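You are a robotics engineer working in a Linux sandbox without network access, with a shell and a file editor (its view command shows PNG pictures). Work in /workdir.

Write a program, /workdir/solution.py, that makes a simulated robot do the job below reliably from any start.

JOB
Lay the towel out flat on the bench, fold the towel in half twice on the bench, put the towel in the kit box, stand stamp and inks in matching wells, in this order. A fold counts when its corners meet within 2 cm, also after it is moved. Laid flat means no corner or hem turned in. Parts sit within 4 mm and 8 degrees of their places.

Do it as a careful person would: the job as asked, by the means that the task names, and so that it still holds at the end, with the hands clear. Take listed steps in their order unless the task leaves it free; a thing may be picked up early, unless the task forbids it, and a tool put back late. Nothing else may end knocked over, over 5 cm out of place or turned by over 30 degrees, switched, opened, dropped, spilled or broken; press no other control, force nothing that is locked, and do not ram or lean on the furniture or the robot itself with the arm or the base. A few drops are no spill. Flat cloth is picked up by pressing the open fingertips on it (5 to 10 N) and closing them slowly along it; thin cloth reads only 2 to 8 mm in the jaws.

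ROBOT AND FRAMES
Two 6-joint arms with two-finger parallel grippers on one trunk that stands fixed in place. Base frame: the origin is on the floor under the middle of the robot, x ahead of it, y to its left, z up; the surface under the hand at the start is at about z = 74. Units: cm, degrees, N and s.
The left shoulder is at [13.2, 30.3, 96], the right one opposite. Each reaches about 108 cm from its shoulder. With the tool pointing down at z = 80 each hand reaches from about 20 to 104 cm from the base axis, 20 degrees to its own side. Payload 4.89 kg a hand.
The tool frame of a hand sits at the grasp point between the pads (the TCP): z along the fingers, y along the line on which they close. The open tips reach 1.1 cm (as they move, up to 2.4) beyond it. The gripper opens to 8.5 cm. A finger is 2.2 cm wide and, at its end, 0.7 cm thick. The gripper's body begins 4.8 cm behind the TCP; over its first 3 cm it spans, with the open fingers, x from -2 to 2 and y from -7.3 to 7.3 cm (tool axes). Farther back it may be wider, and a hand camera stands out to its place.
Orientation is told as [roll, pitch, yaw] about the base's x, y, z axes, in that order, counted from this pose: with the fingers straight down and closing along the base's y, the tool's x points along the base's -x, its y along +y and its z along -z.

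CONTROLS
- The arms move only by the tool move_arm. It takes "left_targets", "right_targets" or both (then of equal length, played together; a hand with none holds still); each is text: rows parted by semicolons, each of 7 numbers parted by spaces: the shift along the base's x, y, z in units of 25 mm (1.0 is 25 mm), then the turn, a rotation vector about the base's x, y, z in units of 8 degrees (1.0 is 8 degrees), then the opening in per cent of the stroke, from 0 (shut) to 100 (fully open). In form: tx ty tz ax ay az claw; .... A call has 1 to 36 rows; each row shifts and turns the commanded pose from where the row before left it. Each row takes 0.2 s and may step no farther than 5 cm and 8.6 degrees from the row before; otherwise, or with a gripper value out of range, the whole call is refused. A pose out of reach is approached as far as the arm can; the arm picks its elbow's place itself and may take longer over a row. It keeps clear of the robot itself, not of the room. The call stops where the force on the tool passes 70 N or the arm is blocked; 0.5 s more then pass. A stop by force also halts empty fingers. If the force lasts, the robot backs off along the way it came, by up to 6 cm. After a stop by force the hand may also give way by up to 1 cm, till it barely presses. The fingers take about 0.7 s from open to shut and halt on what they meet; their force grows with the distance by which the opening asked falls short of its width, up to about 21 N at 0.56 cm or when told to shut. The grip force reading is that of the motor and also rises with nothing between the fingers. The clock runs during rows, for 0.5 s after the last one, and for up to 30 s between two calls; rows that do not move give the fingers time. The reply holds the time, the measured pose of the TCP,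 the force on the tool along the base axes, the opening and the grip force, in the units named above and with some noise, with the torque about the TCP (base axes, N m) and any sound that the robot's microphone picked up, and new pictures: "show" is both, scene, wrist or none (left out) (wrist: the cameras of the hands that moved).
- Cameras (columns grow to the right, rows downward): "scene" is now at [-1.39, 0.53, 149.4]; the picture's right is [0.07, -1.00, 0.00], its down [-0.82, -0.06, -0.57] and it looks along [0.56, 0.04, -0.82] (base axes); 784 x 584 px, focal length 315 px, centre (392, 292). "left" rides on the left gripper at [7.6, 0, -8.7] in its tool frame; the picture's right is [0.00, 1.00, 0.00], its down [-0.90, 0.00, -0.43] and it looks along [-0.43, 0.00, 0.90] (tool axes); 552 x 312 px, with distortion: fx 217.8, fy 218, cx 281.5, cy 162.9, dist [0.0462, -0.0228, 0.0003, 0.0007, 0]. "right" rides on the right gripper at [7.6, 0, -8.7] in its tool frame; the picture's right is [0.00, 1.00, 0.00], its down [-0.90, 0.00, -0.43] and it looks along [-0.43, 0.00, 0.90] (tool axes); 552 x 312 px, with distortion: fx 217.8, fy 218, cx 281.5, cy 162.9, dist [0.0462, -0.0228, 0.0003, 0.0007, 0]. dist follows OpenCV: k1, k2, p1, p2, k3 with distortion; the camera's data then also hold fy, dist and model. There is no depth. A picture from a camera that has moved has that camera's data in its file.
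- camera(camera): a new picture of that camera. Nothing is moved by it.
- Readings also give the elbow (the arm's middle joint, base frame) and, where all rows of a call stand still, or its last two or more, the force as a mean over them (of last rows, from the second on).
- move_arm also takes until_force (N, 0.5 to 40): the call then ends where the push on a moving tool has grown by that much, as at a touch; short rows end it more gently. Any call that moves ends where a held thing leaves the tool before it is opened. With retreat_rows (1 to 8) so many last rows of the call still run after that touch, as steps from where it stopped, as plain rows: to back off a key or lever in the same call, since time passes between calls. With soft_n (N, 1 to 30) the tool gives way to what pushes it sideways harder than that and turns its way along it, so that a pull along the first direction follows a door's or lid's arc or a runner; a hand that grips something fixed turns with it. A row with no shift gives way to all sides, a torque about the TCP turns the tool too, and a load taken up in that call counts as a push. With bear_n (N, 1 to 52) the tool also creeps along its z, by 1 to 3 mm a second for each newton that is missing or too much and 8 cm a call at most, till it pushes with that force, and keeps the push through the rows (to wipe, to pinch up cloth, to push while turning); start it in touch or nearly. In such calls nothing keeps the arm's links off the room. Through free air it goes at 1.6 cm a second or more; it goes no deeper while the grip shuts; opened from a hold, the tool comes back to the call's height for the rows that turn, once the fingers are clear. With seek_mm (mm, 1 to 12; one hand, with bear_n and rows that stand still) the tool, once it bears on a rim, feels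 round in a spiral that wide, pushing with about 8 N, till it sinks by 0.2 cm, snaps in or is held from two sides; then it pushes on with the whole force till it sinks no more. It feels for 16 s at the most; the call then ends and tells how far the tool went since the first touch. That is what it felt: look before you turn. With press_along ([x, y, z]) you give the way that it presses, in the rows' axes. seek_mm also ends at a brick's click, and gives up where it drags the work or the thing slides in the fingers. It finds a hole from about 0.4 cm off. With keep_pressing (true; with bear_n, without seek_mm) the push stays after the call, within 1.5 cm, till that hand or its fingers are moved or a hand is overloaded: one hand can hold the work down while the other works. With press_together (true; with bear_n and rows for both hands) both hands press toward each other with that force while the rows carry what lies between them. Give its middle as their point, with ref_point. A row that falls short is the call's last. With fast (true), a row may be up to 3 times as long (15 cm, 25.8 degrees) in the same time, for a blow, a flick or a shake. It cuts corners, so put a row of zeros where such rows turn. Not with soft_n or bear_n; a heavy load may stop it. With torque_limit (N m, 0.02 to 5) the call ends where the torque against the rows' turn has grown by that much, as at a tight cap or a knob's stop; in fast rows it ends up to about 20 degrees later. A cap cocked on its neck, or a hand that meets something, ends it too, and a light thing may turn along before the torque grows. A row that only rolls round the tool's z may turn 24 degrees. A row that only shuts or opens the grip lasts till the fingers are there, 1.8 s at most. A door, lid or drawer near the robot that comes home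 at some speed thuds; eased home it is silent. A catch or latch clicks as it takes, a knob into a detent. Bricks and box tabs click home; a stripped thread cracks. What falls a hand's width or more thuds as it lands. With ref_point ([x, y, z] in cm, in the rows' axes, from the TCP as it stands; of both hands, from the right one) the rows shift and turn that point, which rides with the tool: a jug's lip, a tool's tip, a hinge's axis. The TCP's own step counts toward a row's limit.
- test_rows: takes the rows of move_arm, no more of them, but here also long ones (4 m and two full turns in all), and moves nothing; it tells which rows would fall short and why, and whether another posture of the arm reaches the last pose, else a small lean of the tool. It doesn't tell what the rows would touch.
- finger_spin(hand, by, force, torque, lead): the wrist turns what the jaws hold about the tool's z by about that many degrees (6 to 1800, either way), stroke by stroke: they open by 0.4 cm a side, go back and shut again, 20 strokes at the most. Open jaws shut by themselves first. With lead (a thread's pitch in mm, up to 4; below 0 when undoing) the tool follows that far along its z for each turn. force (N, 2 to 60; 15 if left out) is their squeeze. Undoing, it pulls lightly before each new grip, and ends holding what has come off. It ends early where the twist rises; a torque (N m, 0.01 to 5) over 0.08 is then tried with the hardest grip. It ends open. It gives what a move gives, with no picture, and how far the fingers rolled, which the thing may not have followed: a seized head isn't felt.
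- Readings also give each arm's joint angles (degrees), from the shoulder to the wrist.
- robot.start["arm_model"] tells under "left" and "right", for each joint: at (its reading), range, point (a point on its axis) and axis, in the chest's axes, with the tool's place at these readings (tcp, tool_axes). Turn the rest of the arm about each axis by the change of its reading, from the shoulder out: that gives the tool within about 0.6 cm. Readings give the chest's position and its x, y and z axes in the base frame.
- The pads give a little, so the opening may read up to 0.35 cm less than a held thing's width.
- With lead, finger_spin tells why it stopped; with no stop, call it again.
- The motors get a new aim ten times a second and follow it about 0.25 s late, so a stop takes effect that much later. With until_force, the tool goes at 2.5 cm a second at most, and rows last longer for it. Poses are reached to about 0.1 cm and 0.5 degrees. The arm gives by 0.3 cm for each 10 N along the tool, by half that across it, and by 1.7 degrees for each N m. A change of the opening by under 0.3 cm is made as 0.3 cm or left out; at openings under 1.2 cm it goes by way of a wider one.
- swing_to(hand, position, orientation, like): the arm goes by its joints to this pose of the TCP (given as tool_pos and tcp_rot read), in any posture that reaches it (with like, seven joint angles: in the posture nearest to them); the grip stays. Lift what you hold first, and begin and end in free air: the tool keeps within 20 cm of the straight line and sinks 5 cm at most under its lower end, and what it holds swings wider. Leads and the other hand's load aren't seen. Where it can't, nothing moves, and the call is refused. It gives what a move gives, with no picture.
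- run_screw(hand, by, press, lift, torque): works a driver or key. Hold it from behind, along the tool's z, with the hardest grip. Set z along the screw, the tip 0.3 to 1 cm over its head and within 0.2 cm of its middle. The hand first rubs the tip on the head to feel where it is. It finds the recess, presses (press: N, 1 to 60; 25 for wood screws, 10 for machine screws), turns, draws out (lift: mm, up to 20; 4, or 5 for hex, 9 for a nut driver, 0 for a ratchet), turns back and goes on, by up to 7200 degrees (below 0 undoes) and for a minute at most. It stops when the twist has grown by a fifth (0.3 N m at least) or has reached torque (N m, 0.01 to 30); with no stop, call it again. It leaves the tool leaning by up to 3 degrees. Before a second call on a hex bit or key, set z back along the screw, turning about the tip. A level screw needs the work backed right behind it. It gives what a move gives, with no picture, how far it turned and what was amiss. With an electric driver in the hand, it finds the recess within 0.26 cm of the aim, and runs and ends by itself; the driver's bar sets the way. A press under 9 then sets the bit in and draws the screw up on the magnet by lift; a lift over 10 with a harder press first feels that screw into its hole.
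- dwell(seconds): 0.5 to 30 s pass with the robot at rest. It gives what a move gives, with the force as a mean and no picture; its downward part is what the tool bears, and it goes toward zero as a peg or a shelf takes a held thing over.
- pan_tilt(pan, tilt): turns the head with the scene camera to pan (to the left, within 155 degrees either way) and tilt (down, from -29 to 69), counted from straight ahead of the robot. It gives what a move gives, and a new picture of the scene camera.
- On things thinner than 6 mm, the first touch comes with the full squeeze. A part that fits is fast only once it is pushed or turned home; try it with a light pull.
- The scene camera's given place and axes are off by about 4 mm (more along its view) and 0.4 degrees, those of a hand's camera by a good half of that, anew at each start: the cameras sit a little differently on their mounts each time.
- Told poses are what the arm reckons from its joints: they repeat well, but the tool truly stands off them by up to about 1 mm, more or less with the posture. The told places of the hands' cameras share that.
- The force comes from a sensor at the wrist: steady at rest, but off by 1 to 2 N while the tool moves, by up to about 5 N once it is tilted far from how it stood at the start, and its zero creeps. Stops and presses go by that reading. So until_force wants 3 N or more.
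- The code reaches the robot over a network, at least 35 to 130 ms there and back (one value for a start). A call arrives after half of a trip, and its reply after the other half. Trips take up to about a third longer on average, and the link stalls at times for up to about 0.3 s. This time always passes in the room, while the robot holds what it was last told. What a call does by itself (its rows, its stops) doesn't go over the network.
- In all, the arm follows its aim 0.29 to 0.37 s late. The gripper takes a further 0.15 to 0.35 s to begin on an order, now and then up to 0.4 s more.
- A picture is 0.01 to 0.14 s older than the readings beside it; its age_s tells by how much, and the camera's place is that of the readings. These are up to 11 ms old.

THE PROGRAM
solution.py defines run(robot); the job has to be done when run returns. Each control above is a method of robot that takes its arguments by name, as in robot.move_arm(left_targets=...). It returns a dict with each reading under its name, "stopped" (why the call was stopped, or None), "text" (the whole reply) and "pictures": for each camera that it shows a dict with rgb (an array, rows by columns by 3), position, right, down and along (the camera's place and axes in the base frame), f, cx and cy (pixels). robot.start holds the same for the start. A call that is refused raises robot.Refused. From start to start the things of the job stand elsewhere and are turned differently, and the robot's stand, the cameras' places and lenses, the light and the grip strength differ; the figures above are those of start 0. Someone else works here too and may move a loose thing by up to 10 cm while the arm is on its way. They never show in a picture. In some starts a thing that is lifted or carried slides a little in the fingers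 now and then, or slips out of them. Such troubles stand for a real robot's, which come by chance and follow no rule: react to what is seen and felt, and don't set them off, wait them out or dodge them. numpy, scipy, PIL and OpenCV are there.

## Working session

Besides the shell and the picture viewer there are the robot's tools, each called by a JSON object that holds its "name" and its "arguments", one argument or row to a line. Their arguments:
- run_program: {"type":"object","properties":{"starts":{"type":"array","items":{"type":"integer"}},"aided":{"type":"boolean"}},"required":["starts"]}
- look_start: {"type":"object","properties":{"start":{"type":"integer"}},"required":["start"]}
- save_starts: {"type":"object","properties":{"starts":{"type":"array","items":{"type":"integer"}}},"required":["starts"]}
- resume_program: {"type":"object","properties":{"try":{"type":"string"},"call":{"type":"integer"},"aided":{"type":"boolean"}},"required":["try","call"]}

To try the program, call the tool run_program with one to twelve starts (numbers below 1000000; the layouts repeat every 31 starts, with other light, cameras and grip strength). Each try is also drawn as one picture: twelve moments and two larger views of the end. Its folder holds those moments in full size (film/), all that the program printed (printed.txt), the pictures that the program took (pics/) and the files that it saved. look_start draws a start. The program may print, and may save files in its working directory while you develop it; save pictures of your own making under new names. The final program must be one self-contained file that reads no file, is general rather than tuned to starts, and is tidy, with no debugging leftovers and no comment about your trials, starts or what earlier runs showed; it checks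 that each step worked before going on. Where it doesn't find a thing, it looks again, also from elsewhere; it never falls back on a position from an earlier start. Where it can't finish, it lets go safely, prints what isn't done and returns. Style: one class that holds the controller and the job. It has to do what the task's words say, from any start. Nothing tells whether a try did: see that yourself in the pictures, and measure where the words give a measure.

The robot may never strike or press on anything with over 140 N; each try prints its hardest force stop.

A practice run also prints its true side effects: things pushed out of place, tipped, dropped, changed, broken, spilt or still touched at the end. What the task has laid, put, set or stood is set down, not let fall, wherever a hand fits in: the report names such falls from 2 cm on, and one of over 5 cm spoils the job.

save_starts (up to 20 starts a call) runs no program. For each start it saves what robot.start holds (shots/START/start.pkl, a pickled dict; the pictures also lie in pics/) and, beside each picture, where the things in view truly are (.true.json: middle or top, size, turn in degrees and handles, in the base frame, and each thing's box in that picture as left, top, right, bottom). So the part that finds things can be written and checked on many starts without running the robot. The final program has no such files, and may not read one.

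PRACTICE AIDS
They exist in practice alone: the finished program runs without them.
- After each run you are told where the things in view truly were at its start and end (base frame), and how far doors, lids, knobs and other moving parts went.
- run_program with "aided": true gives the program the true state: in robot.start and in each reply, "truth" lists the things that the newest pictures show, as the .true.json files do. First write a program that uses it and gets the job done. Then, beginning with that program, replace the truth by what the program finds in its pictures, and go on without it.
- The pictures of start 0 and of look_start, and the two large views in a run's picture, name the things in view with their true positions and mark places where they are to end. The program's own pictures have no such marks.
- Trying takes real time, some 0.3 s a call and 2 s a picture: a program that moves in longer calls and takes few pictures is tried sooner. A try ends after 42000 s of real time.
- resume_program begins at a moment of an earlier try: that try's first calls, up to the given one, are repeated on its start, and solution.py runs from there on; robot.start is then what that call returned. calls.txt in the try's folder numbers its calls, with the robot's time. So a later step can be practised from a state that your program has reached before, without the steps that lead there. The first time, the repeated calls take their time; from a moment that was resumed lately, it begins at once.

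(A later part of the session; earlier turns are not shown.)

```bash
cd /workdir && cat src/50_towel_hold.py
```

```text
    # ------------------------------------------------------------------ handling cloth

    def plan_grips(self, tips, bite=BITES[0], held=None):
        """The best way to pinch a tip with each of these hands, beside those `held`; or None."""
        options = {hand: list(self.grips_on(hand, tip, bite)) for hand, tip in tips.items()}
        options.update({hand: [grip] for hand, grip in (held or {}).items()})
        return self.cheapest(options, bite + 0.8)

    def grips_on(self, hand, tip, bite):
        """The ways to pinch a tip that leave the wrist free to turn it as far as planned.

        One finger stands on the cloth and the other sweeps the tip toward it.
        """
        now, hem = self.pose(hand)[3], tip.hem
        for swing in (0, 15, -15, 30, -30, 42, -42):
            out = self.toward(self.heading(tip.out) + swing)
            across, turns, slant = self.leftward(out), np.zeros(2), 0.0
            if hem:
                slant = np.clip(np.degrees(np.arcsin(SIDE[hand] * out @ hem.left)), 0, 60)
                turns += hem.turn + self.wrap(self.heading(hem.out) - self.heading(out))
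                turns[1] += hem.way * SIDE[hand] * slant
            inset = 2.2 * np.sin(np.radians(swing)) * min(abs(swing) / 45, 1)
            middle = tip.point + inset * across - (bite - 0.8) / 2 * out
            for pose in self.stances(hand, middle, out, 2.0, bite + 0.8):
                twist = abs(self.posture(hand, pose).twist + turns).max()
                if twist < WRIST_RANGE:
                    cost = (abs(swing) / 30 + (np.hypot(*pose[4:6]) / 30) ** 2 + twist / 600
                            + abs(pose[3] - now) / 900)
                    yield SimpleNamespace(pose=pose, out=out, bite=bite, cost=cost, tip=tip, slant=slant,
                                          hung_yaw=pose[3] + turns[0], last_yaw=pose[3] + turns[1])

    def was_laid(self, tip):
        return any(self.gap(tip.point, place) < 6.5 for place in self.laid)

    def stances(self, hand, middle, out, roll, opening, ways=(1,)):
        """The poses that set both fingertips on the bench round a point, one further `out`.

        They lean across the jaws, away from the arm's base (way 1) or toward it (way -1).
        """
        feet = middle + np.outer((-1, 0, 1), (opening / 2 + 0.4) * out)
        if self.footing(feet) < 1.7:
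            return
        outward = self.leftward(out)
        outward *= np.sign(outward @ (middle - self.arms[hand].base[:2]))
        for yaw, way in product(self.heading(out) + np.array([-90, 90]), ways):
            lean, across = 0 if way > 0 else 7, way * outward
            while lean < MAX_LEAN:
                heel = min(lean / 12, 1.0) * across
                pose = self.at(middle + heel, BENCH_Z, yaw, lean * across - roll * out)
                easy = self.comfortable(hand, self.shifted(pose, z=BENCH_Z + 2))
                if easy and self.headroom(pose, opening) > 0.5:
                    yield self.unwound(hand, pose)
                lean += 7 if easy or way < 0 or not lean else 2

    def close_up(self, grips):
        """For each hand, a closer look at the tip that it is about to pinch."""
        poses = {hand: self.viewpoint(hand, grip.tip.point - grip.tip.out, 22, [grip.pose[3]])
                 for hand, grip in grips.items()}
        self.travel(poses, over=BENCH_Z + 8, opening=STROKE)
        return {hand: self.same_tip(self.silhouette([self.picture(hand)], grip.tip.point, 13, 0.07),
                                    grip.tip) for hand, grip in grips.items()}

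    def same_tip(self, shape, tip, within=4.0):
        """A tip seen before, moved to where a closer view shows it."""
        tips = [other for other in (self.tips_of(shape) if shape else [])
                if self.gap(other.point, tip.point) < within and other.out @ tip.out > 0.2]
        if not tips:
            raise RuntimeError("the towel is not where it was")
        same = min(tips, key=lambda other: other.blunt + self.gap(other.point, tip.point) / 3)
        return self.changed(tip, point=same.point, out=tip.out if same.out @ tip.out > 0.85 else same.out)

    def pinch(self, grips, thickness=0.0):
        """Press the open fingertips on the cloth and shut them, the inner one staying in place."""
        self.touch_down({hand: grip.pose for hand, grip in grips.items()},
                        {hand: grip.bite + 0.8 for hand, grip in grips.items()})
        force, rows = (10, 10) if thickness else (8, 7)
        self.stroke({hand: grip.out for hand, grip in grips.items()}, 0.0, force, (4, rows, 3),
                    thickness)
        self.lift(grips, 1.5, step=1.0)

    def touch_down(self, poses, openings):
        """Bring the hands over these poses and lower each until its fingertips rest there."""
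        self.opening.update(openings)
        self.travel({hand: self.shifted(pose, z=BENCH_Z + 2.8) for hand, pose in poses.items()},
                    over=BENCH_Z + 9)
        self.settle(poses)

    def settle(self, poses):
        for hand, pose in poses.items():
            self.move({hand: [self.shifted(pose, z=BENCH_Z - 1.2)]}, step=0.4, ease=1, until_force=3.5)

    def stroke(self, ways, opening, force, timing, thickness=0.0):
        """Bear on the cloth and move the jaws, one finger staying put and one going its way.

        `timing` counts the rows before, during and after the jaws' motion.
        """
        before, during, after = timing
        rows = {}
        for hand, way in ways.items():
            widths = np.linspace(self.opening[hand], opening, during + 1)
            widths = np.pad(widths, (before, after), "edge")
            shifts = widths / 2 - 0.005 * (-1) ** np.arange(len(widths))
            sinking = self.shortening(np.maximum(widths, widths[0]))
            changes = np.column_stack([np.outer(shifts, way), -sinking, 0 * widths,
                                       -np.outer(self.roll_over(thickness, widths), way)])
            rows[hand] = self.rows_along(hand, self.pose(hand) + changes - changes[0])
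            rows[hand][:, 6] = 100 * widths[1:] / STROKE
            self.opening[hand] = opening
        self.send(rows, bear_n=force)

    @staticmethod
    def roll_over(step, opening):
        """The roll that sets the outer fingertip lower than the inner one by this step."""
        return np.minimum(np.degrees(step / (opening + 0.7)), 16 * abs(step))

    @staticmethod
    def shortening(opening):
        """How far the fingertips draw back as the jaws open."""
        return 1.3 * (np.maximum(opening, 0) / STROKE) ** 2.5

    def lift(self, hands, by, **options):
        return self.move({hand: [self.raised(self.pose(hand), by)] for hand in hands}, **options)

    def holding(self):
        return [hand for hand in HANDS if self.opening[hand] == 0 and self.width(hand) > 0.06]

    def carry(self, paths, **options):
        """A move with cloth in the hands, which must still be there afterwards."""
        self.go(paths, **options)
        if set(paths) - set(self.holding()):
            raise RuntimeError("the towel slipped from a hand")

    def laying_pose(self, hand, point, z, yaw, out):
        """A pose for setting an edge down with the fingers sloping along the cloth."""
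        other, now = OTHER[hand], self.posture(hand, self.pose(hand)).twist
        beside = self.shifted(self.risen(other, z), point - self.pose(hand)[:2], z)
        for slope in (35, 28, 20, 10, 0):
            pose = self.leaned(hand, self.at(point, z, yaw, -slope * out))
            twist = now + self.wrap(self.posture(hand, pose).twist - now)
            excess = twist - np.clip(twist, -WRIST_RANGE, WRIST_RANGE)
            pose[3] -= excess
            if (abs(excess) < 12 and not self.posture(hand, pose).cramped
                    and not self.overhang(hand, self.shifted(pose, 2.5 * out))
                    and self.room_between({hand: pose, other: beside}) > ARM_GAP
                    and min(self.headroom(self.shifted(pose, by), 1.6) for by in (0, 2 * out)) > 0.7):
                break
        return pose

    def release(self, outs, draw=3.5):
        """Open the hands and draw them out from under the cloth."""
        self.set_jaws(outs, 1.6)
        poses = {hand: self.pose(hand) for hand in outs}
        self.move({hand: [self.shifted(pose, (draw - 1) * outs[hand], pose[2] + 0.5),
                          self.shifted(pose, draw * outs[hand], pose[2] + 3),
                          self.at(pose[:2] + draw * outs[hand], BENCH_Z + 8, pose[3])]
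                   for hand, pose in poses.items()}, step=2.5)
        self.shake_off(outs)

    def release_corners(self, hem, ahead):
        """Let go of two laid corners; one whose tip is doubled under is left standing."""
        outs = {hand: self.toward(self.pose(hand)[3] + 90) for hand in HANDS}
        outs = {hand: hem.way * np.sign(out @ ahead) * out for hand, out in outs.items()}
        self.laid = [self.pose(hand)[:2] + 1.3 * outs[hand] for hand in HANDS]
        tucked = [hand for hand in HANDS if self.width(hand) > DOUBLED and hem.way == hem.side]
        if tucked:
            self.move({hand: [self.at(self.pose(hand)[:2] + 0.7 * outs[hand], BENCH_Z + 0.5,
                                      self.pose(hand)[3])] for hand in tucked})
        self.release({hand: out * (hand not in tucked) for hand, out in outs.items()})

    def shake_off(self, hands):
        """Open wide before rising, so that no cloth stays draped on a finger."""
        self.set_jaws(hands, STROKE)
        self.lift(hands, 5)

    def put_down(self):
        """Lower whatever cloth is held onto the bench and take the hands away."""
        poses = {hand: self.pose(hand) for hand in self.holding()}
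        if any(pose[2] > BENCH_Z + (20 if self.elbow_room(pose[:2]) > 22 else 5) for pose in poses.values()):
            self.heap(max(poses, key=self.width))
        elif poses:
            self.move({hand: [self.shifted(pose, z=BENCH_Z + 3)] for hand, pose in poses.items()}, step=3.0)
        self.set_jaws(HANDS, 3.0)
        self.move({hand: [self.risen(hand, BENCH_Z + 8)] for hand in HANDS})
        self.shake_off(HANDS)

    def heap(self, hand):
        """Carry the towel in one hand to the nearest free part of the bench, and lower it there."""
        pose, points = self.risen(hand, BENCH_Z + 52), self.bench.grid.points[..., :2]
        cost = np.linalg.norm(points - pose[:2], axis=2)
        cost += 9 * np.maximum(16 - np.minimum(self.bench.clear, self.bench.inside), 0)
        for arm in (self.arms["left"], self.arms[hand]):
            cost += 9 * np.maximum(abs(np.linalg.norm(points - arm.base[:2], axis=2) - 65) - 25, 0)
        self.towel_near = points.reshape(-1, 2)[cost.argmin()]
        path = [pose, *(self.at(self.towel_near, z, pose[3]) for z in (pose[2], BENCH_Z + 4))]
        self.set_jaws([OTHER[hand]], STROKE)
        self.make_way(hand, path)
        self.move({hand: path}, step=3.0, ease=6)

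    # ------------------------------------------------------------------ laying the towel flat

    def lay_flat(self):
        """Work on the towel until its outline is the whole rectangle, and give that outline.

        What is folded on top is scooped outward; what is tucked under comes on top when the
        towel is turned over.
        """
        areas, tolerance = [], 0.95
        for _ in range(30):
            try:
                shape = self.find_towel()
                if self.lies_open(shape):
                    shape, flat = self.smooth_out(shape, tolerance)
                    if flat:
                        return shape
                    tolerance = min(tolerance + 0.05, 1.3)
                areas.append(shape.area)
                stuck = len(areas) > 4 and max(areas[-4:]) < 1.03 * max(areas[:-4])
                pairs = [] if stuck and shape.area < 0.9 * TOWEL_AREA else self.likely_pairs(shape)
                if (pairs and pairs[0].doubt < 3 and not self.best_pair(pairs[:1])
                        and any(self.tug(shape, tip) for tip in pairs[0].ends)):
                    continue
                grips = self.best_pair(pairs)
                if grips:
                    self.spread(grips)
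                else:
                    areas = []
                    self.draw_out(shape)
            except RuntimeError:
                self.put_down()
        raise RuntimeError("the towel would not lie flat")

    def lies_open(self, shape):
        sides, corners = self.misfit(shape, TOWEL_SHORT, TOWEL_LONG)
        return sides < 3.6 and corners < 4.2

    def draw_out(self, shape):
        """Take the likeliest corner in the left hand and trail the towel out from it."""
        def cost(grip):
            return (grip.tip.angle / 30 + 0.3 * grip.cost + 2 * self.misses_at(grip.tip)
                    - self.gap(grip.tip.point, shape.centre) / 8)

        grips = [grip for tip in self.tips_of(shape) if self.clearance(tip.point) > 1.5
                 for grip in self.grips_on("left", tip, BITES[0])]
        if grips:
            self.take({"left": min(grips, key=cost)}, (3.4, 4.2, 5.4))
            self.trail()
        else:
            self.fetch(shape)

    def fetch(self, shape):
        """Take the towel by its middle and set it down where its corners can be got at."""
        grips = [SimpleNamespace(hand=hand, pose=pose, out=out, bite=6.0)
                 for hand in HANDS for out in self.toward(np.arange(0, 180, 30)).T
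                 for pose in self.stances(hand, shape.centre, out, 0.0, 6.8)]
        grip = min(grips, key=lambda grip: np.hypot(*grip.pose[4:6]) + abs(grip.pose[3]) / 30, default=None)
        if grip is None:
            raise RuntimeError("the towel is out of reach")
        self.make_way(grip.hand, [grip.pose, self.raised(grip.pose, 45)])
        self.pinch({grip.hand: grip})
        self.lift([grip.hand], 45, step=3.0)
        self.put_down()

    def misses_at(self, tip):
        return sum(self.gap(tip.point, point) < 3 for point in self.misses)

    def take(self, grips, bites=BITES):
        """Look closely and pinch, again where a hand gets no firm hold.  Gives the grips made."""
        held = {}
        for bite in bites:
            self.misses += [grip.tip.point for hand, grip in grips.items() if hand not in held]
            tips = self.close_up({hand: grip for hand, grip in grips.items() if hand not in held})
            grips = self.plan_grips(tips, bite, held) or self.plan_grips(
                {hand: self.changed(tip, point=tip.point - tip.out) for hand, tip in tips.items()}, bite, held)
            if grips is None:
                self.misses += 3 * [tip.point for tip in tips.values()]
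                break
            self.pinch({hand: grips[hand] for hand in tips})
            held = {hand: grip for hand, grip in grips.items() if self.width(hand) > FIRM}
            if len(held) == len(grips):
                self.misses = []
                return grips
            self.release({hand: grip.out for hand, grip in grips.items() if hand not in held})
        raise RuntimeError("a corner could not be pinched")

    def trail(self):
        """Let the towel hang from the left hand, then lay it in a line toward the right one."""
        def merit(line):
            spans = {hand: np.linalg.norm(line - arm.base[:2], axis=1)
                     for hand, arm in self.arms.items()}
            room = np.minimum(self.clearance(line), self.on_bench(line) + 1) - TRAIL_WIDTHS
            return 0.25 * self.gap(line[0], line[-1]) + min(
                2, room.min(), 90 - spans["left"][0], 95 - spans["left"][-1], 95 - spans["right"][-1])

        heads = [self.on_site(ahead, left) for ahead in (-9, -4, 1, 6) for left in (-29, -25, -21)]
        ways = [length * self.toward(self.site.angle + turn)
                for turn in (90, 80, 100, 70, 110, 60, 50) for length in (57, 52, 46)]
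        tail, *_, head = max((np.linspace(head + way, head, len(TRAIL_WIDTHS))
                              for way in ways for head in heads), key=merit)
        start = self.pose("left")
        yaw = start[3] + np.clip(self.wrap(self.heading(head - tail) + 90 - start[3], 180), -60, 60)
        yaw = np.clip(yaw, -130, 110)
        high = BENCH_Z + TOWEL_DIAGONAL + 8
        rise = [self.shifted(start, z=high), self.at(tail, high, yaw), self.at(tail, high - 8, yaw)]
        self.make_way("left", rise + [self.at(head, BENCH_Z + 1.5, yaw)])
        self.carry({"left": rise}, step=4.0, ease=6)
        self.carry({"left": [self.at(head, BENCH_Z + 1.5, yaw)]}, step=3.0, ease=5)
        self.release({"left": self.unit(head - tail)})
        self.towel_near, self.laid = self.site.centre, [head]

    def plan_pair(self, tips, way):
        """Grips on the two ends of what may be a hem, to lay it near or far; or None."""
        left = self.unit(tips["left"].point - tips["right"].point)
        ahead = -self.leftward(left)
        side = FAR if (tips["left"].out + tips["right"].out) @ ahead > 0 else NEAR
        hem = SimpleNamespace(left=left, out=side * ahead, side=side, way=way,
                              turn=self.wrap(self.heading(self.site.left) - self.heading(left)))
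        return self.plan_grips({hand: self.changed(tip, hem=hem) for hand, tip in tips.items()})

    def doubt(self, shape, first, second):
        """How unlikely two tips are to be the ends of a long hem or, less useful, of a diagonal."""
        span, share = self.gap(first.point, second.point), shape.area / TOWEL_AREA
        beside = (shape.outline - first.point) @ self.leftward(self.unit(second.point - first.point))
        as_hem = (max(TOWEL_LONG - 4 - span, 3 * (span - TOWEL_LONG - 0.5), 0) / 4
                  + max(min(beside.max(), -beside.min()) - 3, 0) / (16 if share > 0.5 else 6)
                  + 1.6 * (0.7 - self.runs_with_weave(shape, first.point, second.point))
                  + 2 * (share < 0.33))
        as_diagonal = 1.7 + 2 * (share > 0.5) + max(TOWEL_DIAGONAL - 7 - span, 0) / 4
        return min(as_hem, as_diagonal) + sum(0.8 * tip.blunt + 0.2 * self.misses_at(tip)
                                              for tip in (first, second))

    def likely_pairs(self, shape):
        """Pairs of tips to spread the towel by, the most promising first; rather not those just laid."""
        pairs, wide_open = [], shape.area > 0.65 * TOWEL_AREA
        for ends in combinations([tip for tip in self.tips_of(shape) if tip.angle < 147], 2):
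            first, second = (tip.point for tip in ends)
            if (self.gap(first, second) > TOWEL_SHORT + 3
                    or wide_open and abs((first - second) @ self.site.left) > TOWEL_SHORT - 2):
                nearness = (shape.centre - (first + second) / 2) @ self.site.ahead
                doubt = self.doubt(shape, *ends) + wide_open * nearness / 20
                pairs.append(SimpleNamespace(ends=ends, doubt=doubt + 1.5 * all(map(self.was_laid, ends))))
        return sorted(pairs, key=lambda pair: pair.doubt)

    def best_pair(self, pairs):
        """Grips on the most promising pair of tips that the hands can take; or None."""
        best, least = None, 4.5
        for pair in pairs:
            for left, right in permutations(pair.ends):
                if pair.doubt > least or self.unit(left.point - right.point) @ self.site.left < -0.2:
                    continue
                grips = self.plan_pair({"left": left, "right": right}, NEAR)
                if grips:
                    cost = pair.doubt + 0.1 * sum(grip.cost for grip in grips.values())
                    if cost < least:
                        best, least = grips, cost
        return best

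    def tug(self, shape, tip):
        """Draw a tip toward the site if no hand has room or reach for it.  True if that was done."""
        reach = min(self.gap(tip.point, arm.base) for arm in self.arms.values())
        if (self.elbow_room(tip.point + tip.out) > 3 and reach < 95) or self.misses_at(tip) > 1:
            return False
        self.misses.append(tip.point)
        way = self.unit(self.site.centre - tip.point)
        for depth, share, hand in product((13, 9), (0.0, 0.5, 1.0), HANDS):
            track = tip.point + depth * self.unit((1 - share) * way - share * tip.out) + np.outer((0, 6), way)
            if (cv2.pointPolygonTest(np.float32(shape.outline), tuple(track[0]), True) > 3
                    and self.elbow_room(track).min() > 3 and self.shove({hand: track})):
                return True
        return False

    def tauten(self, most, shares):
        """Draw the hands apart until the cloth pulls.  Gives the span at which it is just taut."""
        across = (self.pose("left") - self.pose("right"))[:2]
        extra = most * self.unit(across) - across
        self.move({hand: [self.shifted(self.pose(hand), SIDE[hand] * share * extra)]
                   for hand, share in shares.items()},
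                  step=0.4 * max(shares.values()) ** 1.5, ease=1, until_force=3)
        return self.gap(*map(self.pose, HANDS)) - 1.2

    def spread(self, grips):
        """Hang the towel from two corners, pull it taut, and lay it on the site."""
        grips = self.take(grips)
        hem, starts = grips["left"].tip.hem, {hand: self.pose(hand) for hand in HANDS}
        span = self.gap(*starts.values()) - 1.5
        aside, paths = min(span - TOWEL_LONG + 5, 0) / 2, {}
        for hand, grip in grips.items():
            hung = self.at(self.on_site(0, aside + SIDE[hand] * span / 2), BENCH_Z, grip.hung_yaw)
            paths[hand] = self.arc(starts[hand], hung, ((0.2, 20), (1, TOWEL_SHORT + 4)))
        self.carry(paths, step=3.5, ease=6)
        span = self.tauten(TOWEL_DIAGONAL, {"left": 1.0, "right": 0.0})
        if self.holding() == ["left"] or (span < TOWEL_SHORT and len(self.holding()) == 2):
            self.set_jaws(["right"], STROKE)
            self.trail()
            return
        berth = self.berth(grips, span)
        self.fling(grips, span, berth)
        for hand, grip in grips.items():
            places = berth.middle + SIDE[hand] * np.outer(np.arange(span / 2, 12, -0.5), berth.left)
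            out = -self.toward(self.heading(berth.ahead) - SIDE[hand] * grip.slant)
            place = next((place for place in places if self.elbow_room(place + 3 * out) > 2.6), places[-1])
            last = self.laying_pose(hand, place, BENCH_Z + 1.0, grip.last_yaw + berth.turn, out)
            paths[hand] = self.arc(self.pose(hand), last, ((0.89, 3.0), (1, 1.0)))
        self.carry(paths, step=2.5, ease=3)
        self.release_corners(hem, berth.ahead)
        self.towel_near = self.site.centre
        if span < TOWEL_LONG and hem.side == FAR:
            self.iron([SimpleNamespace(point=place, size=1.0, out=self.unit(SIDE[hand] * berth.left - berth.ahead))
                       for hand, place in zip(HANDS, self.laid)])

    def berth(self, grips, span):
        """Where to lay the line between the hands: a hem on the site, a diagonal where it has room."""
        def placed(drop, turn=0, ahead=0, left=0):
            angle = self.site.angle + turn
            return SimpleNamespace(middle=self.on_site(ahead, left) + (PAD_SHORT - drop) * self.toward(angle),
                                   ahead=self.toward(angle), left=self.toward(angle + 90), turn=turn, drop=drop)

        def trouble(berth):
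            margins = []
            for hand, grip in grips.items():
                tips = berth.middle + [SIDE[hand] * (span / 2 + 2.5) * berth.left,
                                       SIDE[hand] * 9 * berth.left + berth.drop * berth.ahead]
                twist = self.posture(hand, self.at(tips[0], BENCH_Z, 0.0)).twist + grip.last_yaw + berth.turn
                margins += [*self.elbow_room(tips) - 4, (WRIST_RANGE - abs(twist)) / 2,
                            *0.6 * (102 - np.linalg.norm(tips - self.arms[hand].base[:2], axis=1))]
            return np.exp(-0.6 * np.array(margins)).sum() + abs(berth.turn) / 60

        if span < TOWEL_LONG:
            return placed(TOWEL_SHORT - 2.2)
        return min((placed(TOWEL_AREA / TOWEL_DIAGONAL, *change)
                    for change in product(range(-28, 15, 7), range(-6, 10, 3), range(-6, 10, 3))), key=trouble)

    def fling(self, grips, span, berth):
        """Swing the hanging towel out and back down, so that its free hem lands trailing."""
        reach = min(berth.drop + 6.5, self.bench.depth - 8 - berth.middle @ self.bench.back)
        paths = {}
        for hand, grip in grips.items():
            place = berth.middle + reach * berth.ahead + SIDE[hand] * (span - 0.6) / 2 * berth.left
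            farthest = self.allowed(hand, self.at(place, BENCH_Z + berth.drop + 4.3, grip.hung_yaw + berth.turn))
            paths[hand] = [self.raised(self.shifted(farthest, ahead * berth.ahead), up) for ahead, up in FLING]
        self.carry({hand: path[:1] for hand, path in paths.items()}, step=3.0, ease=5)
        self.play({hand: self.pose(hand) + path[1:] - path[0] for hand, path in paths.items()},
                  [1] * (len(FLING) - 1), fast=True)
```

```bash
cd /workdir && cat dev/q.py dev/q.sh dev/gaps.py dev/x.py dev/harness.py; cat src/40_towel_see.py
```

```text
SETUP={'105_start25:23':([70.2,10.3],256.8,[2,1,0,3])}
_log=log
def log(*a):
    _log(*a)
    if str(a[0])[:4] in('>> K','>> V'): print(' '.join(map(str,a))[5:])
@resumed
def run(j):
    j.limit=5000; j.picture('scene'); m,hd,j.order=SETUP[j.key]; c=j.crease_at(np.array(m),hd,48.4,17.6,2); c.drop-=MORE
    j.plan=p=j.plan_lift(c); j.phase='f2'; j.leg=1; P={h:g.pose for h,g in p.holds[0].items()}; way=j.toward(hd); hem=j.leftward(way); a,b=sorted(HANDS,key=lambda h:P[h][:2]@hem)
    def K(): K_(j,'pin')
    def close(f=10,rows=9): j.stroke(dict.fromkeys(HANDS,0*way),0.,f,(4,rows,3)); K()
    def to(za,zb): j.go({a:[j.shifted(P[a],z=74+za)],b:[j.shifted(P[b],z=74+zb)]},step=1.2)
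    def stand(off,op):
        for h,o in zip((a,b),off): P[h]=j.shifted(P[h],o*way)
        j.go({h:[j.shifted(j.pose(h),z=75),j.shifted(P[h],z=75)] for h in HANDS},opening=op); j.settle(P); K()
    def gather(to,z,f=10):
        j.stroke(dict.fromkeys(HANDS,0*way),to,f,(4,8,3)); K(); pic(); print([round(j.pose(h)[2],2) for h in HANDS])
        j.go({h:[j.shifted(P[h],z=74+z)] for h in HANDS},step=.5); j.set_jaws(HANDS,0.); K(); pic()
    def pic(): j.picture(b)
    def regrip(h,z,op,look=False):
        j.set_jaws([h],op); look and pic(); j.go({h:[j.shifted(P[h],z=74+z)]},step=1.2); look and pic(); j.set_jaws([h],0.); K()
    def hang(z=23.5):
        j.go({h:[j.shifted(P[h],.09*hem*(1 if h==b else -1),74+z-MORE)] for h in HANDS},step=2,ease=6); j.call('dwell',seconds=1.); K_(j,'hang')
    def fly(): j.leg=0; j.fly(p); K_(j,'see')
    exec(OPS,dict(globals(),**locals()))
MORE=0
#!/bin/bash
cd /workdir; echo "OPS='''$1'''; $2" > dev/v.py; dev/build.sh dev/harness.py dev/gaps.py dev/saved.py dev/q.py dev/v.py; date +%T

Dev.phase=''; ROUGH_TOLERANCE=STRIP_TOLERANCE=PAD_TOLERANCE=9; Dev.inner=None
F_=lambda v:' '.join('%4.1f'%x for x in v)
def C_(j): return np.array(j.truth['towel']['own_corners'])
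def K_(j,tag):
    if 'towel' not in j.truth: return
    k=C_(j); p=j.plan; c=p.crease
    if j.phase=='f1':
        w=j.toward(p.berth.heading); A=np.array([[*w,0],[*j.leftward(w),0],[0,0,1]]); D=(k[::-1]-k)[j.inner]; s=str(r1(D@A.T)).replace(' ',''); D=D[None]
    else:
        k=k[j.order]; D=k[:,None]-k[None]; m=(j.pose('left')+j.pose('right'))/2
        if tag=='hang': u=j.unit((j.pose('left')-m)[:2]); q=np.c_[m[2]-k[:,2],abs((k[:,:2]-m[:2])@u)+8.6]
        else:
            o,w=(c.middle,j.toward(c.heading)) if tag in('pin','start') else (p.berth.end,j.toward(p.berth.heading)); q=abs((k[:,:2]-o)@np.c_[w,j.leftward(w)])+[0,8.6]
        d=q-q.mean(0); d=q-q[1:3].mean(0); s='len %s out %s at %s'%(F_(d[:,0]),F_(d[:,1]),F_(q[1:3].mean(0)))+(' z '+F_(k[:,2]-74.1) if tag!='hang' else '')
    log('>> K',j.phase+'.'+tag,j.n,s,'| %.1f/%.1f'%(np.linalg.norm(D[...,:2],axis=2).max(),np.linalg.norm(D,axis=2).max()),'| top',round(j.truth['towel']['top_z']-74,1),'w',*[j.width(h) for h in HANDS])
def around(name,pre=None,post=None):
    f=getattr(Dev,name)
    def wrapper(self,*a,**k):
        if pre: pre(self,*a)
        r=f(self,*a,**k)
        if post: post(self,r,*a)
        return r
    setattr(Dev,name,wrapper)
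I_=lambda v:str(np.round(v).astype(int).tolist()).replace(' ','')
def _pick(j,p,grasp):
    c=p.crease; j.phase={1:'f1',2:'f2',4:'bx'}[c.layers]; j.plan=p; j.leg=0; H=p.holds
    log('>> PLAN '+{5:'brink',4:'wall',3:'swing'}[len(p.berth.profile)]+' %s>%s c%.1f sense %d/%d span %.1f drop %.1f'%(r1([*c.middle,c.heading]),I_([*p.berth.end,p.berth.heading]),p.cost,p.sense,c.sense,c.span,c.drop),*[I_([H[0][h].turn,H[0][h].lean,H[-1][h].lean,H[-1][h].tilt]) for h in HANDS])
    if 'towel' in j.truth:
        j.picture('scene'); under=(C_(j)[:,:2]-c.middle)@j.toward(c.heading)*p.sense>0
        if c.layers==1: j.inner=under
        if c.layers==2: j.order=[int(np.argmax((j.inner==i)&(under==b))) for i,b in((0,1),(1,1),(1,0),(0,0))]; K_(j,'start')
around('pick_up',_pick,lambda j,*a:j.phase!='f1' and K_(j,'pin'))
def _post(j,*a):
    if j.phase in('f2','bx') and j.leg==0: K_(j,'hang')
    j.leg=1
around('carry',None,_post)
def _seen(j,s,*a):
    K_(j,'see'); b=j.box_round(s); j.keep('shape%03d'%j.n,dict(tag=j.phase,outline=s.outline,cut=s.cut,truth=j.truth.get('towel'),end=j.plan.berth.end,heading=j.plan.berth.heading))
    if b: log('>> V',j.phase,j.n,'sides',F_(b.sides),'miss',F_(b.missing),'stray %.1f'%b.stray,'area %.0f'%s.area,'cut',s.cut.sum(),*(['depth %.1f'%j.depth_in_bay(s.outline).min()] if j.phase=='bx' else []))
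around('checked',_seen)
def folds(j,shape):
    j.call('pan_tilt',pan=j.heading(j.site.centre+j.box.centre),tilt=48.)
    j.box_towel(j.fold_across(j.fold_lengthwise(shape))); log('>> BOXED',j.n,round(j.state['time']))
around('pressed',lambda j:K_(j,'dab'))
AGAIN=400
@guarded
def run(j):
    j.survey(); log('>> @site',j.site.centre,j.site.angle)
    try:
        while j.state['time']<AGAIN:
            j.phase=''; shape=j.lay_flat(); log('>> FLAT',j.n,'%d'%j.state['time'])
            try: folds(j,shape)
            except RuntimeError as e:
                log('>> ERR',j.n,str(e)[:100]); j.phase=''; j.put_down()
    except Late: log('>> ERR late')
    for name in('stamp',*INKS):
        n=j.n
        try: j.seat(name); j.done.append(name); r='ok'
        except RuntimeError as e: r=str(e)[:80]
        t=[v for k,v in j.truth.items() if name in k][0]; b=j.truth['kit box']; d=np.subtract(t['centre'],b['centre'])[:2]; u=j.toward(b['yaw']+90)
        log('>> PART',name,n,j.n,'%d'%j.state['time'],r,'off %.2f %.2f'%(d@u-dict(stamp=11,red=5.2,yellow=-.2,green=-5.5,blue=-10.9)[name],d@j.leftward(u)+10.87),t['centre'][2],t['tilt'],round(j.wrap(t['yaw']-b['yaw'],90)))
class Late(Exception): pass
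def _limited(self,*a):
    if self.state['time']>(800 if self.phase else 620): raise Late()
around('find_towel',_limited)
Dev.limit=1100

import builtins, pickle, time, sys, traceback
np.set_printoptions(precision=1, suppress=True, linewidth=200)
def log(*a):
    with open('log.txt','a') as f: builtins.print(*a,file=f)
def r1(v): return np.round(np.asarray(v,float),1).tolist()
class Dev(KitJob):
    def __init__(self, robot):
        super().__init__(robot); self.n=0; self.truth={}; self.t0=time.time(); self.note(robot.start,'start')
    def note(self,r,control):
        for t in r.get('truth') or []: self.truth[t['name']+('_top' if 'top' in t else '')]=t
        with open('states.pkl','ab') as f: pickle.dump((self.n,control,{k:v for k,v in self.state.items() if k not in('pictures','truth')},dict(self.truth),dict(self.mount_error)),f)
    limit=1000
    def call(self, control, **kw):
        if self.state['time']-self.robot.start['time']>self.limit: raise TimeoutError('late')
        names=[f.name for f in traceback.extract_stack()[:-1] if f.name not in('call','send','move','go','run','<module>','<dictcomp>','<listcomp>','picture','wrapper') and hasattr(self,f.name)]
        try: r=super().call(control,**kw)
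        except self.robot.Refused as e:
            log('REFUSED',control,'/'.join(names),str(e)[:200]); raise
        self.n+=1; self.note(r,control); s=self.state
        hands=[h for h in HANDS if h+'_targets' in kw]
        log(f"{self.n} t{s['time']:.0f} r{time.time()-self.t0:.0f}",'/'.join(names[-3:]),kw.get('camera',''),*[f"{h[0]}{r1(self.pose(h))} F{r1(s[h+'_force'])} w{s[h+'_grip_width']}".replace(', ',',') for h in hands],(r.get('stopped') or '')[:90] if hands else '')
        if 'seek_mm' in kw: log('   ',[l for l in r['text'].split('\n') if 'touch' in l or 'felt' in l or 'drag' in l])
        if getattr(self,'watch',None) and hands: t=self.truth[self.watch]; log('      ',t['centre'],t['yaw'],t['tilt'],self.truth['kit box']['centre'],self.truth['kit box']['yaw'],np.round(self.pose('right'),2).tolist(),s['right_torque'])
        return r
    def tw(self,tag=''):
        t=self.truth.get('towel')
        if t: log('   TOWEL',tag,str(t['own_corners']).replace(', ',','),t['lies_open'],t['top_z'])
    def keep(self,name,obj):
        pickle.dump(obj,open(name+'.pkl','wb'))
def guarded(f):
    def run(robot):
        j=Dev(robot)
        try: f(j)
        except Exception: log(traceback.format_exc()); print('EXC',traceback.format_exc().split(chr(10))[-2][-90:])
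    return run
def traced(name):
    f=getattr(KitJob,name)
    def wrapper(self,*a,**k):
        self.keep('ctx%03d'%self.n,{x:v for x,v in vars(self).items() if x in('bench','box','box_home','parts','site','towel_near','mount_error','done','laid','wood_seen')}) if name in('find_towel',) else None
        n0=self.n
        try: r=f(self,*a,**k)
        except RuntimeError as e: log('>>',name,'FAILED at',self.n,str(e)[:90]); raise
        if name in('find_towel','scan'):
            b=self.box_round(r); t=self.truth.get('towel',{})
            if b and t and r.area>1400:
                K=np.array(t['own_corners']); W=self.unit(np.roll(b.corners,-1,0)-b.corners); o=[]
                for i,c in enumerate(b.corners):
                    k=K[np.linalg.norm(K[:,:2]-c,axis=1).argmin()]; o.append(r1([(k[:2]-c)@W[i],-(k[:2]-c)@W[i-1],k[2]-74.1,b.missing[i]]))
                log('>> CORN',name,self.n,str(o).replace(' ',''))
            log('>> SEEN',self.n,'area',round(r.area/16.27),'true',t.get('lies_open'),*([b.sides,b.missing,round(b.stray,1)] if b else []),'Z',*([np.array(t['own_corners'])[:,2]-74.1,np.linalg.norm(np.diff(np.array(t['own_corners']+t['own_corners'][:1])[:,:2],axis=0),axis=1)] if t else []))
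            self.draw(r,f'v{self.n:03d}')
        elif name=='pinch':
            K=np.array(self.truth['towel']['own_corners']) if 'towel' in self.truth else np.zeros((1,3)); out=[]
            for h,g in a[0].items():
                d=K-self.pose(h)[:3]; i=np.linalg.norm(d,axis=1).argmin()
                out+=[h[0],'w',self.width(h),'c%d'%i,np.array([d[i,:2]@g.out,d[i,:2]@self.leftward(g.out),d[i,2]]),'lean',round(np.hypot(*g.pose[4:6])),'sl',round(getattr(g,'slant',0)),'sw',round(self.wrap(self.heading(g.out)-self.heading(getattr(g,'tip',g).out)))]
            log('>> pinch',self.n,*out)
        elif name in('release','put_down'): self.tw()
        if name=='iron_at': log('>> SCOOP',n0,self.n,*[f"{h[0]} {r1(f.flaw.point)} {round(self.heading(f.out))} {f.flaw.size:.1f}".replace(', ',',') for h,f in a[0].items()],'passes',None)
        if name=='spread': log('>> spread',self.n,'side',a[0]['left'].tip.hem.side,'way',a[0]['left'].tip.hem.way)
        if name=='tauten': log('>> span',round(r,1))
        if name in('trail','put_down','slide'): log('>>',name,'done',self.n)
        return r
    setattr(Dev,name,wrapper)
for name in('find_towel','pinch','release','spread','draw_out','trail','put_down','slide','iron_at','scan','tauten'): traced(name)
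def _sil(self,pictures,*a):
    self.last=pictures; return KitJob.silhouette(self,pictures,*a)
def _draw(self,shape,name):
    g=self.grid_around(shape.centre,36,0.2,74.25); W=0; I=0
    for p in self.last:
        rgb,v=self.sample(p,g.points); ray=g.points-p.position; w=(v*(ray[...,2]**2/(ray**2).sum(2))**16)[...,None]; W=W+w; I=I+w*rgb
    im=np.clip(I/(W+1e-30),0,255).astype(np.uint8)[::-1,::-1,::-1].copy()
    px=lambda p:tuple(int(round(v)) for v in (len(im)-1-(np.asarray(p)[:2]-g.origin)/g.cell)[::-1])
    for p,c in zip(shape.outline[::4],shape.cut[::4]): cv2.circle(im,px(p),0,(0,0,255) if c else (0,255,0))
    for t in self.tips_of(shape):
        if t.angle<140: cv2.putText(im,str(round(t.angle)),px(t.point+3*t.out+[-1,2]),0,.35,(0,0,160))
    for i,c in enumerate(self.truth.get('towel',{}).get('own_corners',[])): cv2.circle(im,px(c),3,(255,0,255))
    cv2.putText(im,name,(3,12),0,.45,(0,0,0)); cv2.imwrite(name+'.png',im)
Dev.silhouette=_sil; Dev.draw=_draw
def resumed(f):
    """for resume_program: finds the earlier try by its start state and restores the job's memory"""
    def run(robot):
        import zlib,base64
        saved=pickle.loads(zlib.decompress(base64.b64decode(SAVED)))
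        key=min(saved,key=lambda k:abs(saved[k][0]['time']-robot.start['time'])*0.05+np.linalg.norm(np.subtract(saved[k][0]['left_tool_pos'],robot.start['left_tool_pos']))+np.linalg.norm(np.subtract(saved[k][0]['right_tool_pos'],robot.start['right_tool_pos'])))
        st,ctx=saved[key]
        robot.start.setdefault('arm_model',st['arm_model'])
        for k,v in st.items(): robot.start.setdefault(k,v)
        j=Dev(robot); vars(j).update(ctx); j.key=key; j.box_home=ctx.get('box_home',j.box.centre); log('>> resumed',key)
        j.bench.grid=j.grid(ROOM,0.5,BENCH_Z); j.bench.inside=np.minimum(np.float32(j.bench.inside),j.bench.grid.points[...,0]-20); j.bench.clear=np.float32(j.bench.clear)
        for h in HANDS:
            if j.width(h)<1: j.opening[h]=0.0
        try: f(j)
        except Exception: log(traceback.format_exc()); print('EXC',traceback.format_exc().split(chr(10))[-2][-90:])
    return run
def gaps(j,tag):
    if 'towel' not in j.truth: return
    K=np.array(j.truth['towel']['own_corners']); d=lambda a,b:round(float(np.linalg.norm(K[a]-K[b])),1)
    A=np.array([[*j.site.ahead,0],[*j.site.left,0],[0,0,1]]); low=K[:,2].argmin()
    log('>> GAP',tag,j.n,'03/12',d(0,3),d(1,2),*(['01/23',d(0,1),d(2,3),'02/13',d(0,2),d(1,3),str(r1((K-[*K[low,:2],74.1])@A.T)).replace(' ','')] if d(0,1)<25 else [r1(A@(K[0]-K[3])),r1(A@(K[1]-K[2]))]),'top',round(j.truth['towel']['top_z']-74,1))
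    # ------------------------------------------------------------------ seeing the towel

    def cloth_layers(self, picture):
        """The picture repainted in three layers: what is not wood, what surely is, and the stripes."""
        rgb = cv2.GaussianBlur(picture.rgb, (0, 0), 0.9)
        warmth = self.warmth(rgb)
        calm = cv2.GaussianBlur(warmth, (0, 0), 1.0)
        wood = ndimage.binary_erosion(calm > WOOD_WARMTH - 0.11)
        seeds = np.int32(wood + 2 * ndimage.binary_erosion(calm < WOOD_WARMTH - 0.28))
        relief = np.dstack([100 + 350 * warmth, 120 * np.log(rgb[..., 2] + 30) - 430, 0 * warmth])
        labels = cv2.watershed(np.uint8(np.clip(relief, 0, 255)), seeds)[1:-1, 1:-1]
        cloth = np.pad((labels == 2) + 0.5 * (labels < 0), 1, mode="edge")
        layers = np.float32(np.dstack([cloth, wood, np.log(picture.rgb[..., 0] + 10)]))
        return self.changed(picture, rgb=layers)

    def silhouette(self, pictures, near, half, cell):
        """The towel's outline from above, and where it runs out of sight; None if it isn't seen."""
        grid = self.grid_around(near, half, cell, BENCH_Z + 0.25)
        inside = self.on_bench(grid.points)
        cloth, weights, weave = 0.0, 0.0, 0.0
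        for picture in pictures:
            layers, valid = self.sample(self.cloth_layers(picture), grid.points)
            top = np.uint8(inside > 3.5)
            wood = cv2.findNonZero(np.uint8(valid & (layers[..., 1] > 0.5) & (inside > -4)))
            if wood is not None:
                cv2.fillConvexPoly(top, cv2.convexHull(wood), 1)
            ray = grid.points - picture.position
            weight = valid * ray[..., 2] ** 4 / (ray ** 2).sum(axis=2) ** 4
            cloth += weight * layers[..., 0] * top
            weights += weight
            weave += weight * self.weave_of(layers, cell)
        mask = ndimage.binary_fill_holes(self.largest(self.tidied(cloth > 0.5 * weights, 1, 1)))
        area = mask.sum() * cell ** 2
        if area < 0.7 * half:
            return None
        contour = max(cv2.findContours(np.uint8(mask), cv2.RETR_EXTERNAL, cv2.CHAIN_APPROX_NONE)[0],
                      key=len)[:, 0, ::-1]
        outline = self.evened(grid.origin + cell * contour)
        unseen = np.pad(weights[1:-1, 1:-1] == 0, 1, constant_values=True)
        unseen = np.float32(ndimage.binary_dilation(unseen, iterations=4))
        return SimpleNamespace(outline=outline, cut=self.read(grid, unseen, outline) > 0, area=area,
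                               centre=grid.points[mask][:, :2].mean(axis=0), grid=grid,
                               pictures=pictures,
                               weave=ndimage.gaussian_filter(weave, 1.5 / cell))

    def weave_of(self, layers, cell):
        """Which way the stripes run, as complex numbers whose phase is four times their angle."""
        slope = np.dstack(np.gradient(cv2.GaussianBlur(layers[..., 2], (0, 0), 0.2 / cell))) @ [1, 1j]
        within = cv2.erode(np.uint8(layers[..., 0] > 0.5), self.disc(round(0.9 / cell)))
        return within * abs(slope) * np.exp(4j * np.angle(slope))

    def runs_with_weave(self, shape, start, end):
        """Near 1 if the stripes beside a line follow it all the way, as by an uncovered hem."""
        line, aside = np.linspace(start, end, 24)[3:-3], self.leftward(self.unit(end - start))
        weave = self.read(shape.grid, shape.weave, [line + 2.5 * aside, line - 2.5 * aside])
        agreement = weave * np.exp(-4j * np.radians(self.heading(end - start)))
        return float((agreement.real / (abs(weave) + 0.03 * abs(weave).max() + 1e-30)).mean(axis=1).max())

    @staticmethod
    def evened(contour):
        """A closed contour, smoothed, running anticlockwise in even steps."""
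        if cv2.contourArea(np.float32(contour), oriented=True) < 0:
            contour = contour[::-1]
        contour = ndimage.gaussian_filter1d(contour, 1.0, axis=0, mode="wrap")
        contour = np.vstack([contour, contour[0]])
        way = np.concatenate([[0], np.cumsum(np.linalg.norm(np.diff(contour, axis=0), axis=1))])
        steps = np.arange(0, way[-1], OUTLINE_STEP)
        return np.column_stack([np.interp(steps, way, column) for column in contour.T])

    def tips_of(self, shape):
        """The points of an outline, each with its outward way and how like a corner it is."""
        def arms(length):
            count = round(length / OUTLINE_STEP)
            return (self.unit(np.roll(shape.outline, sign * count, axis=0) - shape.outline)
                    for sign in (1, -1))

        def angles(length):
            back, on = arms(length)
            return np.degrees(np.arctan2(*back.T[::-1]) - np.arctan2(*on.T[::-1])) % 360

        angle = (angles(1.4) + angles(3.0)) / 2
        out = self.unit(np.subtract(*arms(3.0)) @ [[0, 1], [-1, 0]])
        span = round(5 / OUTLINE_STEP)
        peaks = ((angle == ndimage.minimum_filter1d(angle, span, mode="wrap")) & (angle < 160)
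                 & ~ndimage.maximum_filter1d(shape.cut, span, mode="wrap"))
        return [SimpleNamespace(point=shape.outline[i], out=out[i], angle=angle[i], hem=None,
                                blunt=np.clip((0.6 * angle[i] + 0.4 * wide - 100) / 25, 0, 3))
                for i, wide in zip(np.flatnonzero(peaks), angles(8.0)[peaks])]

    def look_at(self, target, distance, yaws=(-90, 0, 90)):
        """A picture of a place on the bench, by the left hand unless that is far from it."""
        spans = {hand: self.gap(target, self.arms[hand].base) for hand in HANDS}
        hand = "left" if 30 < spans["left"] < max(85, spans["right"] + 8) else "right"
        self.travel({hand: self.viewpoint(hand, target, distance, yaws)}, opening=STROKE)
        return self.picture(hand)

    def find_towel(self, distance=52):
        """The whole outline of the towel, from as many pictures as that takes."""
        near = self.towel_near
        for _ in range(2):
            pictures, target = [], near + [0.0, (distance - 36) / 2]
            for _ in range(4):
                pictures.append(self.look_at(target, distance))
                shape = self.silhouette(pictures, near, 55, 0.15)
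                if shape is None or shape.cut.sum() < 4:
                    break
                hidden = shape.outline[shape.cut]
                worst = max(hidden, key=lambda p: min(self.gap(p, one.position) for one in pictures))
                target = 0.7 * worst + 0.3 * shape.centre
            if shape is not None:
                self.towel_near = shape.centre
                return shape
            near = self.map_room().towel
        raise RuntimeError("the towel was not found")

    def overhead(self, hand, point, yaw):
        """The pose whose camera stands straight above a point, or as nearly as the arm allows."""
        outward = self.unit(point - self.arms[hand].base[:2])
        for strain in range(50):
            pose = self.at(point, 0.0, yaw, 3 * min(strain, 12) * outward)
            pose[:3] = np.append(point - max(strain - 12, 0) * outward, BENCH_Z + 25)
            pose[:3] -= self.turn_of(pose).apply(CAMERA_MOUNT)
            if self.posture(hand, pose).spare > 1.2:
                break
        return pose

    def scan(self, shape):
        """An outline seen anew from above its corners, where raised cloth can't hide a gap."""
        pictures, hands_at = [], self.pose("left")[:2] + self.pose("right")[:2]
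        for pair in sorted(self.corners_of(shape).values(),
                           key=lambda pair: self.gap(pair["left"].point + pair["right"].point, hands_at)):
            self.travel({hand: self.overhead(hand, corner.point + corner.aside, self.site.angle - 90 * SIDE[hand])
                         for hand, corner in pair.items()}, opening=STROKE)
            pictures += map(self.picture, HANDS)
        seen = self.silhouette(pictures, shape.centre, 40, 0.1)
        if seen and not seen.cut.any():
            return seen
        shape = self.find_towel()
        return self.silhouette(pictures + shape.pictures, shape.centre, 40, 0.1) or shape

    def box_round(self, shape):
        """The rectangle along an outline's sides, anticlockwise from far left, and its flaws."""
        outline = shape.outline
        rough = self.evened_corners(cv2.boxPoints(cv2.minAreaRect(np.float32(outline))))
        sides = []
        for start, end in zip(rough, np.roll(rough, -1, axis=0)):
            along = self.unit(end - start)
            way, depth = ((outline - start) @ np.column_stack([along, self.leftward(along)])).T
            own = outline[(way > 3) & (way < self.gap(start, end) - 3) & (depth < depth.max() / 2)]
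            if len(own) < 10:
                return None
            sides.append(cv2.fitLine(np.float32(own), cv2.DIST_HUBER, 0.2, 0.01, 0.01).reshape(2, 2))
        corners = np.array([self.crossing(sides[i - 1], sides[i]) for i in range(4)])
        far_left = (corners - shape.centre) @ (self.site.ahead + self.site.left)
        corners = np.roll(corners, -far_left.argmax(), axis=0)
        strays = [cv2.pointPolygonTest(np.float32(corners), tuple(point), True) for point in outline]
        return SimpleNamespace(
            corners=corners, sides=np.linalg.norm(np.roll(corners, -1, axis=0) - corners, axis=1),
            missing=np.array([np.linalg.norm(outline - corner, axis=1).min() for corner in corners]),
            stray=np.abs(strays).max())

    @staticmethod
    def evened_corners(corners):
        return corners if cv2.contourArea(corners, oriented=True) > 0 else corners[::-1]

    @staticmethod
    def crossing(first, second):
        """Where two lines, each a direction and a point, meet."""
        way = np.linalg.lstsq(np.column_stack([first[0], -second[0]]), second[1] - first[1],
                              rcond=None)[0]
        return np.array(first[1] + way[0] * first[0], float)

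    def corners_of(self, shape):
        """The corners of the rectangle round an outline, as tips by side and by hand."""
        box, corners = self.box_round(shape), {NEAR: {}, FAR: {}}
        if box is None:
            raise RuntimeError("the towel has lost its shape")
        for rank, (side, hand) in enumerate(((FAR, "left"), (NEAR, "left"),
                                             (NEAR, "right"), (FAR, "right"))):
            before, point, after = box.corners[(rank + np.arange(-1, 2)) % 4]
            aside, ahead = self.unit(point - np.roll([before, after], rank, axis=0))
            corners[side][hand] = SimpleNamespace(point=point, aside=aside, ahead=ahead,
                                                  out=self.unit(aside + ahead), hem=None,
                                                  size=box.missing[rank])
        return corners

    def misfit(self, shape, deep, wide):
        """How far an outline is from a rectangle of this size on the site: in sides, in corners."""
        box = self.box_round(shape)
        if box is None:
            return np.inf, np.inf
        return abs(box.sides - [deep, wide, deep, wide]).max(), max(box.stray, box.missing.max())
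```

```bash
cd /workdir && cat runs/116*/log.txt | cut -c1-260; cat dev/ed.py; cat dev/r.py dev/v.sh; cat dev/build.sh; ls runs | tail -15
```

```text
>> resumed 105_start25:23
1 t313 r1  scene 
2 t320 r26   l[63.7,11.6,75.0,-13.1,6.6,-1.6] F[0.2,0.3,-1.0] w6.51 r[76.5,8.2,75.0,166.7,-7.1,1.6] F[0.3,0.1,0.1] w6.51 
3 t322 r29 settle  l[63.8,11.6,73.6,-13.1,7.0,-1.7] F[-0.7,0.3,0.8] w6.51 stopped in row 6 (left hand): the force on the tool changed by as much as was asked; the c
4 t323 r35 settle  r[76.5,8.3,73.8,166.7,-7.0,1.6] F[-0.3,-0.3,2.0] w6.51 stopped in row 6 (right hand): the force on the tool changed by as much as was asked; the 
>> K f2.pin 4 len -0.3 -0.1  0.1  0.4 out  0.9  0.6 -0.6 -0.5 at 23.6 16.7 z  0.4  0.0  0.0  0.0 | 47.4/47.4 | top 0.9 w 6.51 6.51
5 t325 r44 stroke  l[63.9,11.5,73.8,-13.1,7.0,-1.6] F[-0.5,-0.1,0.8] w5.84 r[76.5,8.3,73.9,166.7,-6.4,1.6] F[0.1,-0.4,1.9] w5.81 stopped in row 6 (left hand): the held thing left the tool; the commanded pose is now the 
>> K f2.pin 5 len -0.3 -0.0  0.0  0.3 out  0.7  0.5 -0.5 -0.3 at 23.3 16.8 z  0.3  0.0  0.0  0.0 | 46.9/46.9 | top 0.9 w 5.84 5.81
6 t325 r44  right 
7 t327 r49   l[63.8,11.6,74.7,-13.1,7.0,-1.7] F[-0.3,0.1,-1.0] w4.03 r[76.5,8.3,74.6,166.7,-6.7,1.8] F[0.0,-0.5,0.0] w3.92 
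8 t329 r56 set_jaws  l[63.8,11.6,74.7,-13.1,7.1,-1.8] F[-0.5,-0.3,-0.7] w0.32 r[76.5,8.3,74.6,166.8,-6.7,1.8] F[0.0,-0.4,-0.1] w1.05 
>> K f2.pin 8 len  0.1  0.5 -0.5 -0.3 out  1.3  0.8 -0.8 -0.6 at 21.7 17.3 z  0.3  0.0  0.0  0.0 | 43.5/43.5 | top 2.1 w 0.32 1.05
9 t329 r57  right 
10 t331 r70   l[63.7,11.7,80.0,-13.1,6.7,-1.6] F[0.1,-0.6,-1.2] w0.32 r[76.5,8.3,80.0,166.7,-7.2,1.5] F[-0.7,0.2,-0.6] w1.05 
11 t331 r71  right 
12 t335 r92   l[63.7,11.7,97.9,-13.1,6.8,-1.6] F[1.7,-1.2,-1.2] w0.32 r[76.6,8.2,98.0,167.0,-3.1,4.5] F[-2.5,0.3,-0.8] w1.05 
13 t336 r100   
>> K f2.hang 13 len -1.7  0.0  0.0 -3.1 out  8.1  0.4 -0.4  6.3 at 23.9 11.2 | 9.4/9.5 | top 25.6 w 0.32 1.05
def sub(f,a,b):
    f='/workdir/src/'+f if '/' not in f else f
    s=open(f).read(); assert s.count(a)==1,(f,a,s.count(a)); open(f,'w').write(s.replace(a,b))
def method(f,name,new):
    import re
    f='/workdir/src/'+f; s=open(f).read()
    m=re.search(r'(    @staticmethod\n)?    def '+name+r'\(.*?\n(?=\n    (def |@|# ---)|\n*\Z)',s,re.S); assert m,name
    rest=s[m.end():]
    open(f,'w').write(s[:m.start()]+(new.strip('\n')+'\n'+rest if new else rest[1:]))
OPS='j.box_towel(j.fold_across(strip()))'
_log=log
def log(*a):
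    _log(*a)
    if str(a[0])[:4] in('>> K','>> V','>> P'): print(' '.join(map(str,a))[3:])
@resumed
def run(j):
    j.limit=5000; T0=time.time(); j.picture('scene'); j.towel_near=np.array(j.truth['towel']['centre'][:2])
    if j.box_home is None: j.box_home=j.box.centre
    def strip():
        shape=j.find_towel(); j.inner=np.isin(range(4),INNER[j.key]); c=j.crease_of(shape,j.heading(shape.centre-C_(j)[:,:2].mean(0))+90,2)
        j.press_strip(c); return j.crease_of(j.scan_strip(shape,c),c.heading,2)
    exec(OPS,dict(globals(),**locals()))
INNER={'080_start25:110': [0, 1], '080_start13:276': [2, 3], '080_start11:119': [0, 1], '080_start5:112': [0, 1]}
#!/bin/bash
cd /workdir; echo "$1" > dev/v.py; dev/build.sh dev/harness.py dev/gaps.py dev/saved.py dev/r.py dev/v.py; date +%T
#!/bin/bash
# usage: build.sh [wrapper files]
cd /workdir; cat src/*.py > dev/core.py; cat dev/core.py "$@" > solution.py; python3 -m py_compile solution.py
104_start87
104_start88
104_start91
105_start25
106_start25
107_start25
108_start25
109_start25
110_start25
111_start25
112_start25
113_start25
114_start25
115_start25
116_start25
```

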